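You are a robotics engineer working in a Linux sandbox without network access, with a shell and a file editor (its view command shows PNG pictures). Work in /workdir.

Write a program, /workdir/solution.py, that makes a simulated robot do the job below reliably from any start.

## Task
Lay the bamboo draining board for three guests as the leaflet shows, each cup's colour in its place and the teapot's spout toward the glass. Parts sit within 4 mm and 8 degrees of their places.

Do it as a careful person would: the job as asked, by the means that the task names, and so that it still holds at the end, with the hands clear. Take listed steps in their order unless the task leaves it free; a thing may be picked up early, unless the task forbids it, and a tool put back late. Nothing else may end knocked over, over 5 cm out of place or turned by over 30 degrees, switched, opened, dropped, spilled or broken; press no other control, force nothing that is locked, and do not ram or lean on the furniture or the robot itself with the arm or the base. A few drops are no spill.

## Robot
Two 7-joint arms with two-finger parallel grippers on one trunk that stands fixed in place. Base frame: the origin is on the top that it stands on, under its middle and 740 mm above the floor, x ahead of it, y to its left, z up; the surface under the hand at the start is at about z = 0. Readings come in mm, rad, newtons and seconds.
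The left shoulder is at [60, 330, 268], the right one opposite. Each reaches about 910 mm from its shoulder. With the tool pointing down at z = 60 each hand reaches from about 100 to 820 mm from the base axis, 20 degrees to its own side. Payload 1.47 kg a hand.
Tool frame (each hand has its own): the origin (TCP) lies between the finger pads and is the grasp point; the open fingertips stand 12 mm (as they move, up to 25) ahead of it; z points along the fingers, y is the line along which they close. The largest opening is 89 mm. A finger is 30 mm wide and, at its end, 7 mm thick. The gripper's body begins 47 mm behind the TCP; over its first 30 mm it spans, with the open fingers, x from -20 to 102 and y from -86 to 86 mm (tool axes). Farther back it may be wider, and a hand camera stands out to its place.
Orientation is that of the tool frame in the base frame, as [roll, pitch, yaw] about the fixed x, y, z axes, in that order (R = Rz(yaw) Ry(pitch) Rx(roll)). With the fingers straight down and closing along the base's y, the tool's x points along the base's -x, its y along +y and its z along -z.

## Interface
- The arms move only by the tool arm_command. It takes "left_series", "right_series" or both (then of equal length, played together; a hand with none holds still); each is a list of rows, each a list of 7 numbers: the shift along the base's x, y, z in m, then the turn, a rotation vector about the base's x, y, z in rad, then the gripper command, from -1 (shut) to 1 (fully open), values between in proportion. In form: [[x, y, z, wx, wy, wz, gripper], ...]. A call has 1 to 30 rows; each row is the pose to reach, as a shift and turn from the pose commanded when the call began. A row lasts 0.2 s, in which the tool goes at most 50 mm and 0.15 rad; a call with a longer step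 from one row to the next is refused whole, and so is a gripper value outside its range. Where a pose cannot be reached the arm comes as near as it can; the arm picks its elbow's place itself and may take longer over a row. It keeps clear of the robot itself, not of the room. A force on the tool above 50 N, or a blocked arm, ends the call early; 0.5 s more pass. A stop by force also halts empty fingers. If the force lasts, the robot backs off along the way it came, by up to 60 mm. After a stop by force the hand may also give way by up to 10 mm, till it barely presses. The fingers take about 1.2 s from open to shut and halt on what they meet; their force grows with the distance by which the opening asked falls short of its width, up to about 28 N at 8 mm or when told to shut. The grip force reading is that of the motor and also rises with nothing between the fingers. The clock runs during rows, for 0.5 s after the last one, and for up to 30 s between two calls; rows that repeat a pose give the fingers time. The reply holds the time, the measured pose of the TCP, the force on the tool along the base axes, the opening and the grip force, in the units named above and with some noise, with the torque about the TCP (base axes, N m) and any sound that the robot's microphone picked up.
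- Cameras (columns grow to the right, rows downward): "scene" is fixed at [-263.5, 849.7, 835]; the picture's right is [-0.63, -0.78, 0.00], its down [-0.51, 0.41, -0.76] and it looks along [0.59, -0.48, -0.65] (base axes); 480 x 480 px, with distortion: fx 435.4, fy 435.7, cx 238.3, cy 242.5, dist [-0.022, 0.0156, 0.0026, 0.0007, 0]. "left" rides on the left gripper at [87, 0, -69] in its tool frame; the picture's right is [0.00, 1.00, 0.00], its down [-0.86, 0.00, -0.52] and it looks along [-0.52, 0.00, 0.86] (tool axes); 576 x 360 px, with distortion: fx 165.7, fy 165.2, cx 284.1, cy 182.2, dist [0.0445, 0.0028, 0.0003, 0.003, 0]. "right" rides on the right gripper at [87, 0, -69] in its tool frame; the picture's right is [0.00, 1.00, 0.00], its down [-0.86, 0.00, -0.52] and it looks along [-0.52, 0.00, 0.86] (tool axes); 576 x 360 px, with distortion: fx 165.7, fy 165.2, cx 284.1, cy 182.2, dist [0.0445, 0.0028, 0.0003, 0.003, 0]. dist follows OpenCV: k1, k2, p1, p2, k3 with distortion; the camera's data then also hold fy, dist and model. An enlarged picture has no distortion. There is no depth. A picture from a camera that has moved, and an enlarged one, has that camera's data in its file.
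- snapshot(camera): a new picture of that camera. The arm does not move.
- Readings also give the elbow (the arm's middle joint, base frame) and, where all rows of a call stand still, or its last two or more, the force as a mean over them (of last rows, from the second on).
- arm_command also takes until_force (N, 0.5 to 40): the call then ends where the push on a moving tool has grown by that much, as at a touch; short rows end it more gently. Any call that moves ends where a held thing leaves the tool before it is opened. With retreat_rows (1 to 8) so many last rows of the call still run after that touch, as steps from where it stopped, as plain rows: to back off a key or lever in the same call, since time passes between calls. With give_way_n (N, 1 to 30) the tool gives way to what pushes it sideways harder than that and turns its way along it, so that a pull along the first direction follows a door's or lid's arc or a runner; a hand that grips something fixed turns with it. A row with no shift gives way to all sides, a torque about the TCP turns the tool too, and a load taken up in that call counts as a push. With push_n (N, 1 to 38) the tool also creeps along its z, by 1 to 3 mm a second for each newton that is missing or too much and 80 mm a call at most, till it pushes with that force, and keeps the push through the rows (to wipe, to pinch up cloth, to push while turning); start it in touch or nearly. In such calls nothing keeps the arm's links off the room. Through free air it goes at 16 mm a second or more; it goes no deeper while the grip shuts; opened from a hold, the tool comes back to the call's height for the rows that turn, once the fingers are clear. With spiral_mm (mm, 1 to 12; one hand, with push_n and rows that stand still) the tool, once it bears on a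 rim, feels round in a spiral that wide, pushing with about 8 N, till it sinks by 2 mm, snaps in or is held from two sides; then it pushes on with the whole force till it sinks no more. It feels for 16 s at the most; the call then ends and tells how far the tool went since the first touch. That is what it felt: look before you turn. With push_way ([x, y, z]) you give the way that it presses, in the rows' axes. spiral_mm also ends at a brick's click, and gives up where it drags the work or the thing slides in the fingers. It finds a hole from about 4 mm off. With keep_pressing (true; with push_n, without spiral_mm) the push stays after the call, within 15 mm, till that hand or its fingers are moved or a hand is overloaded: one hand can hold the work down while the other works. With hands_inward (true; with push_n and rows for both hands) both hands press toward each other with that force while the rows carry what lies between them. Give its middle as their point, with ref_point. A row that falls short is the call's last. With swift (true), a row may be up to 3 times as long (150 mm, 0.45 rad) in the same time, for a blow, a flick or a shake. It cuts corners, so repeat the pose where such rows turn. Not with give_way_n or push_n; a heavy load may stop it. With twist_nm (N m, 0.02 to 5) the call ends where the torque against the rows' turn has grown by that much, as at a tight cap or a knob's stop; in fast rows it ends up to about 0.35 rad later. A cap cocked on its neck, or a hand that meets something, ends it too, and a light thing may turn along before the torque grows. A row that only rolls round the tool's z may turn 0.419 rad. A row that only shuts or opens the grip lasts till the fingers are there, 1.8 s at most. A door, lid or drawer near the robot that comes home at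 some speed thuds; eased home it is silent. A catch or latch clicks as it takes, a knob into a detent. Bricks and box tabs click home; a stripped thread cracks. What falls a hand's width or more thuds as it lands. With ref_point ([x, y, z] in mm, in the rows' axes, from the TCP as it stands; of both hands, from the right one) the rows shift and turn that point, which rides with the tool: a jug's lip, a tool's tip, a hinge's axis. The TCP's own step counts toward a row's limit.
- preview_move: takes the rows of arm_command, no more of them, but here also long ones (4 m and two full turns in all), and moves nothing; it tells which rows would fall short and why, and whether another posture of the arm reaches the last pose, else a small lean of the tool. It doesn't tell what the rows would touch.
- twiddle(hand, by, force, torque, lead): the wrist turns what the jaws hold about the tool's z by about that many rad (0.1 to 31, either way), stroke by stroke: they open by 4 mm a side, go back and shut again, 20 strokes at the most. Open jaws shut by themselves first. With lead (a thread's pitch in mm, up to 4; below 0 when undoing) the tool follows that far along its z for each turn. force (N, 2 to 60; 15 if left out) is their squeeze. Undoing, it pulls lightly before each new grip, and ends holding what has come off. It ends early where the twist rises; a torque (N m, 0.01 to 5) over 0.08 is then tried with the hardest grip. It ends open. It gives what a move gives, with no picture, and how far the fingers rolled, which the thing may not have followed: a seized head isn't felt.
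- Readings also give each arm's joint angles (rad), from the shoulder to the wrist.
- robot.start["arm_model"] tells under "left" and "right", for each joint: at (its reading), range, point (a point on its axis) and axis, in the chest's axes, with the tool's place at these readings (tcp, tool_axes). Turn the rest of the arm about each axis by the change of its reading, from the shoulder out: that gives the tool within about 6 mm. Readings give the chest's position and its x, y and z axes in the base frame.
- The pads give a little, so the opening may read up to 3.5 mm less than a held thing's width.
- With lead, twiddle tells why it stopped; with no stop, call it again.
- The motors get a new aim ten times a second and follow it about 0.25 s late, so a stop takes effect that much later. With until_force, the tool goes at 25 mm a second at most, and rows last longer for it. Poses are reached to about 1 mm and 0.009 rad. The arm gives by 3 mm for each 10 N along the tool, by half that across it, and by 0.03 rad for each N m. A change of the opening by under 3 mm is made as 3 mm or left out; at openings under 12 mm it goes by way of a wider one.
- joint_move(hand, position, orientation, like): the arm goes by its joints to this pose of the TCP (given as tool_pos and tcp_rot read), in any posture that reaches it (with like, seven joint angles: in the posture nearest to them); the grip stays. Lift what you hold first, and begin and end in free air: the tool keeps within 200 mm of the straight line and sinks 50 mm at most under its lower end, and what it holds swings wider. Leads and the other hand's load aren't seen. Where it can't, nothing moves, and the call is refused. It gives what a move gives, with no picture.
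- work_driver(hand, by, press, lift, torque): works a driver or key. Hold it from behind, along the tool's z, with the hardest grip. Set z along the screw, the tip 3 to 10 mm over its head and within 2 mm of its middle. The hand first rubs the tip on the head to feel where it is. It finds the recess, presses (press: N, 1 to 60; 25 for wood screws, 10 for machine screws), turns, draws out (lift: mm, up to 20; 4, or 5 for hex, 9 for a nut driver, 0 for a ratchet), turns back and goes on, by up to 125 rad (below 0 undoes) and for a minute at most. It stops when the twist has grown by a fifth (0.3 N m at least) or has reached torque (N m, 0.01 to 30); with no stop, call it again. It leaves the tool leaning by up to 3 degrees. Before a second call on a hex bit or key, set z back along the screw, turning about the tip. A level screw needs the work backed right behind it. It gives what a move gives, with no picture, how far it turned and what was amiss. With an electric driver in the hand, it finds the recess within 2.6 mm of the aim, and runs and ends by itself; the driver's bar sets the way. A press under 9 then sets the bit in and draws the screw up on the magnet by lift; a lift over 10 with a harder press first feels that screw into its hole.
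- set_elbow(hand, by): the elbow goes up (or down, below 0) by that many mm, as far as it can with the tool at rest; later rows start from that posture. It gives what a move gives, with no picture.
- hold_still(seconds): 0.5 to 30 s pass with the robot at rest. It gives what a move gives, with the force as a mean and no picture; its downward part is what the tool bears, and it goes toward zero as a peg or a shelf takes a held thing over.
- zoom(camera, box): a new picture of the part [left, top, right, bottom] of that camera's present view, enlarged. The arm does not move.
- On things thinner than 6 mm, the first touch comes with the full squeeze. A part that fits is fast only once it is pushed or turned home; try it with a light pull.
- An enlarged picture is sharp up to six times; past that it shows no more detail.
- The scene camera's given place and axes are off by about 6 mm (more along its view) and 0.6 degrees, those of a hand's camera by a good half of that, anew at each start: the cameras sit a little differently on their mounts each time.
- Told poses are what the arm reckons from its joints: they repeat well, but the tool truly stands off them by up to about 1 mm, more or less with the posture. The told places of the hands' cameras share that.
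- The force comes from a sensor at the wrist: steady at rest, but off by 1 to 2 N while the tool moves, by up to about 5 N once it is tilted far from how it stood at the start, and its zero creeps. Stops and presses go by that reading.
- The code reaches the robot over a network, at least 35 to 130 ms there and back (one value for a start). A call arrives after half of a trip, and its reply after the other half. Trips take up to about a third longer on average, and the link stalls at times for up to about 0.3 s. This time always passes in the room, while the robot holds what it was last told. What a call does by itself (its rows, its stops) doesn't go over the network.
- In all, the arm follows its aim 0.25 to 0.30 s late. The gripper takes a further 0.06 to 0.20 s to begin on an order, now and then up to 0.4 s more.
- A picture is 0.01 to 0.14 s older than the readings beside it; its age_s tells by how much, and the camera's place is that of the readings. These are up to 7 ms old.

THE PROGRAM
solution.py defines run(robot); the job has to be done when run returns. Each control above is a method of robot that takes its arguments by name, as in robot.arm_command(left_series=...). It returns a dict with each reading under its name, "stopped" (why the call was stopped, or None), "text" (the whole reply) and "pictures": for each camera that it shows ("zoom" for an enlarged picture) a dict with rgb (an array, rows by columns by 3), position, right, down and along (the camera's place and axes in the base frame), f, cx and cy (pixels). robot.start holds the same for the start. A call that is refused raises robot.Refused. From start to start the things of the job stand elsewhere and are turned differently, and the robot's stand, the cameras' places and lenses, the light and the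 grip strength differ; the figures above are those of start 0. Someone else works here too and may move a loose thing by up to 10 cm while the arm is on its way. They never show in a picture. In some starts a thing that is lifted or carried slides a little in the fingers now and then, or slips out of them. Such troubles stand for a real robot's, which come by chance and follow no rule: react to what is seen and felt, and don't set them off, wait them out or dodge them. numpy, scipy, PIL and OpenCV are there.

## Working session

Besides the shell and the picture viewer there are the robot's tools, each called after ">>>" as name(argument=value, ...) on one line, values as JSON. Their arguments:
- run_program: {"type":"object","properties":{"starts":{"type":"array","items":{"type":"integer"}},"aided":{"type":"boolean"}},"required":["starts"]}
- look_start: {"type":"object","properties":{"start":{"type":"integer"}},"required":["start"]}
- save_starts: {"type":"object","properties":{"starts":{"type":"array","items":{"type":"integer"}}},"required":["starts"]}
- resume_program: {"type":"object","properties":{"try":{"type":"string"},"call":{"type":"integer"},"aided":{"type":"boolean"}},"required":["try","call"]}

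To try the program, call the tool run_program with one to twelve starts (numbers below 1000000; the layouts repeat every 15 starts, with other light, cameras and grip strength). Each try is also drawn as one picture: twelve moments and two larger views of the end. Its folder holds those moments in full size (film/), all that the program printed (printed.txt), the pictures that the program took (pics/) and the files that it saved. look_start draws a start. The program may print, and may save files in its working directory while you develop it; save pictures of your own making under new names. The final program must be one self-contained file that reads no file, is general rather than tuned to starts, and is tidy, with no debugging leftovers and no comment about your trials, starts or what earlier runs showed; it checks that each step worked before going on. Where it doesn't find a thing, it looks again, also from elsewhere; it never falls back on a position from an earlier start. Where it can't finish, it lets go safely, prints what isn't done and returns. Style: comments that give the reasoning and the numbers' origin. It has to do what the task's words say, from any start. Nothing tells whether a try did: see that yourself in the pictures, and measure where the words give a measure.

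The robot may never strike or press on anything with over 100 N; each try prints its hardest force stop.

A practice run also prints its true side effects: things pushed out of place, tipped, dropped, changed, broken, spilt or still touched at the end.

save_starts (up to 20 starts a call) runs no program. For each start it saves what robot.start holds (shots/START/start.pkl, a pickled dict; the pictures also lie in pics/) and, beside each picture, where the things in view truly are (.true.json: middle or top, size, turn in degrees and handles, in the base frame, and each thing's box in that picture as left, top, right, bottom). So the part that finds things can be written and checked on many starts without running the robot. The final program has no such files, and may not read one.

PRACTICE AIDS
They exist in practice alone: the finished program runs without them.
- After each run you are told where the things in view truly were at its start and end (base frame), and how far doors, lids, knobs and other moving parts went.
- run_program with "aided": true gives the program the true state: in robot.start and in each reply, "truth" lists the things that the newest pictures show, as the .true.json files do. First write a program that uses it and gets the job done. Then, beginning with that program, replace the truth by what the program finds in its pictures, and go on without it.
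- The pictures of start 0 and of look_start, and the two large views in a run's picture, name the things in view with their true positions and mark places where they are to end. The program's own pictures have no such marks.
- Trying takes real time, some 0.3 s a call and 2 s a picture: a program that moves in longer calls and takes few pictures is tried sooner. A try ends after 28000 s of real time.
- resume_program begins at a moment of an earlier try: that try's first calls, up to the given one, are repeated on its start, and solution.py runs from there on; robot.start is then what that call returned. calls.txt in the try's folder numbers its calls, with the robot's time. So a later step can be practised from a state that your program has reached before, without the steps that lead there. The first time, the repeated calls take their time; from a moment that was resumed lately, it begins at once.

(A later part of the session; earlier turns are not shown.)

View /workdir/runs/040_start265/film.png

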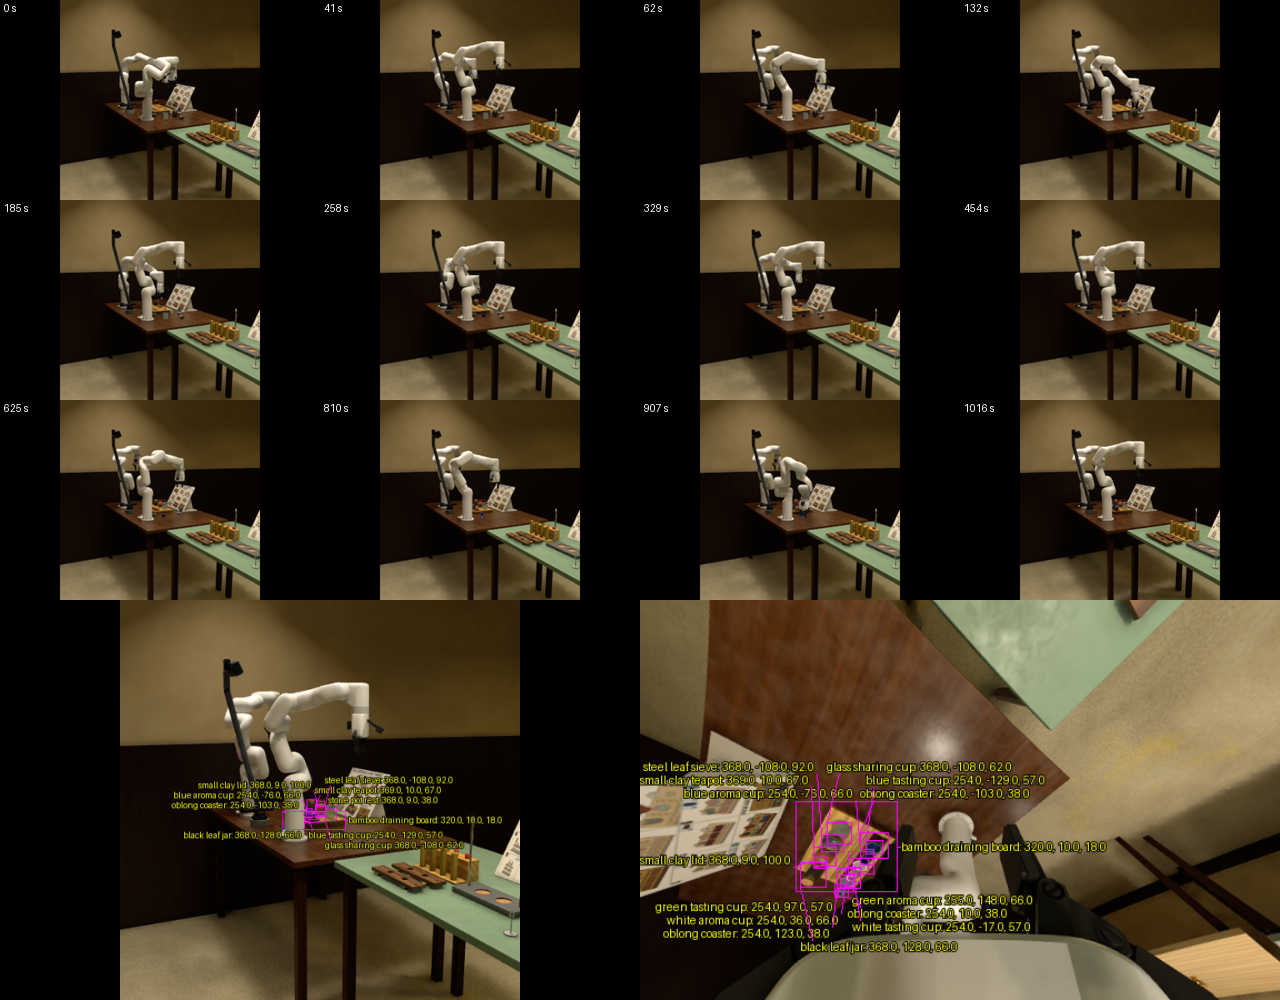

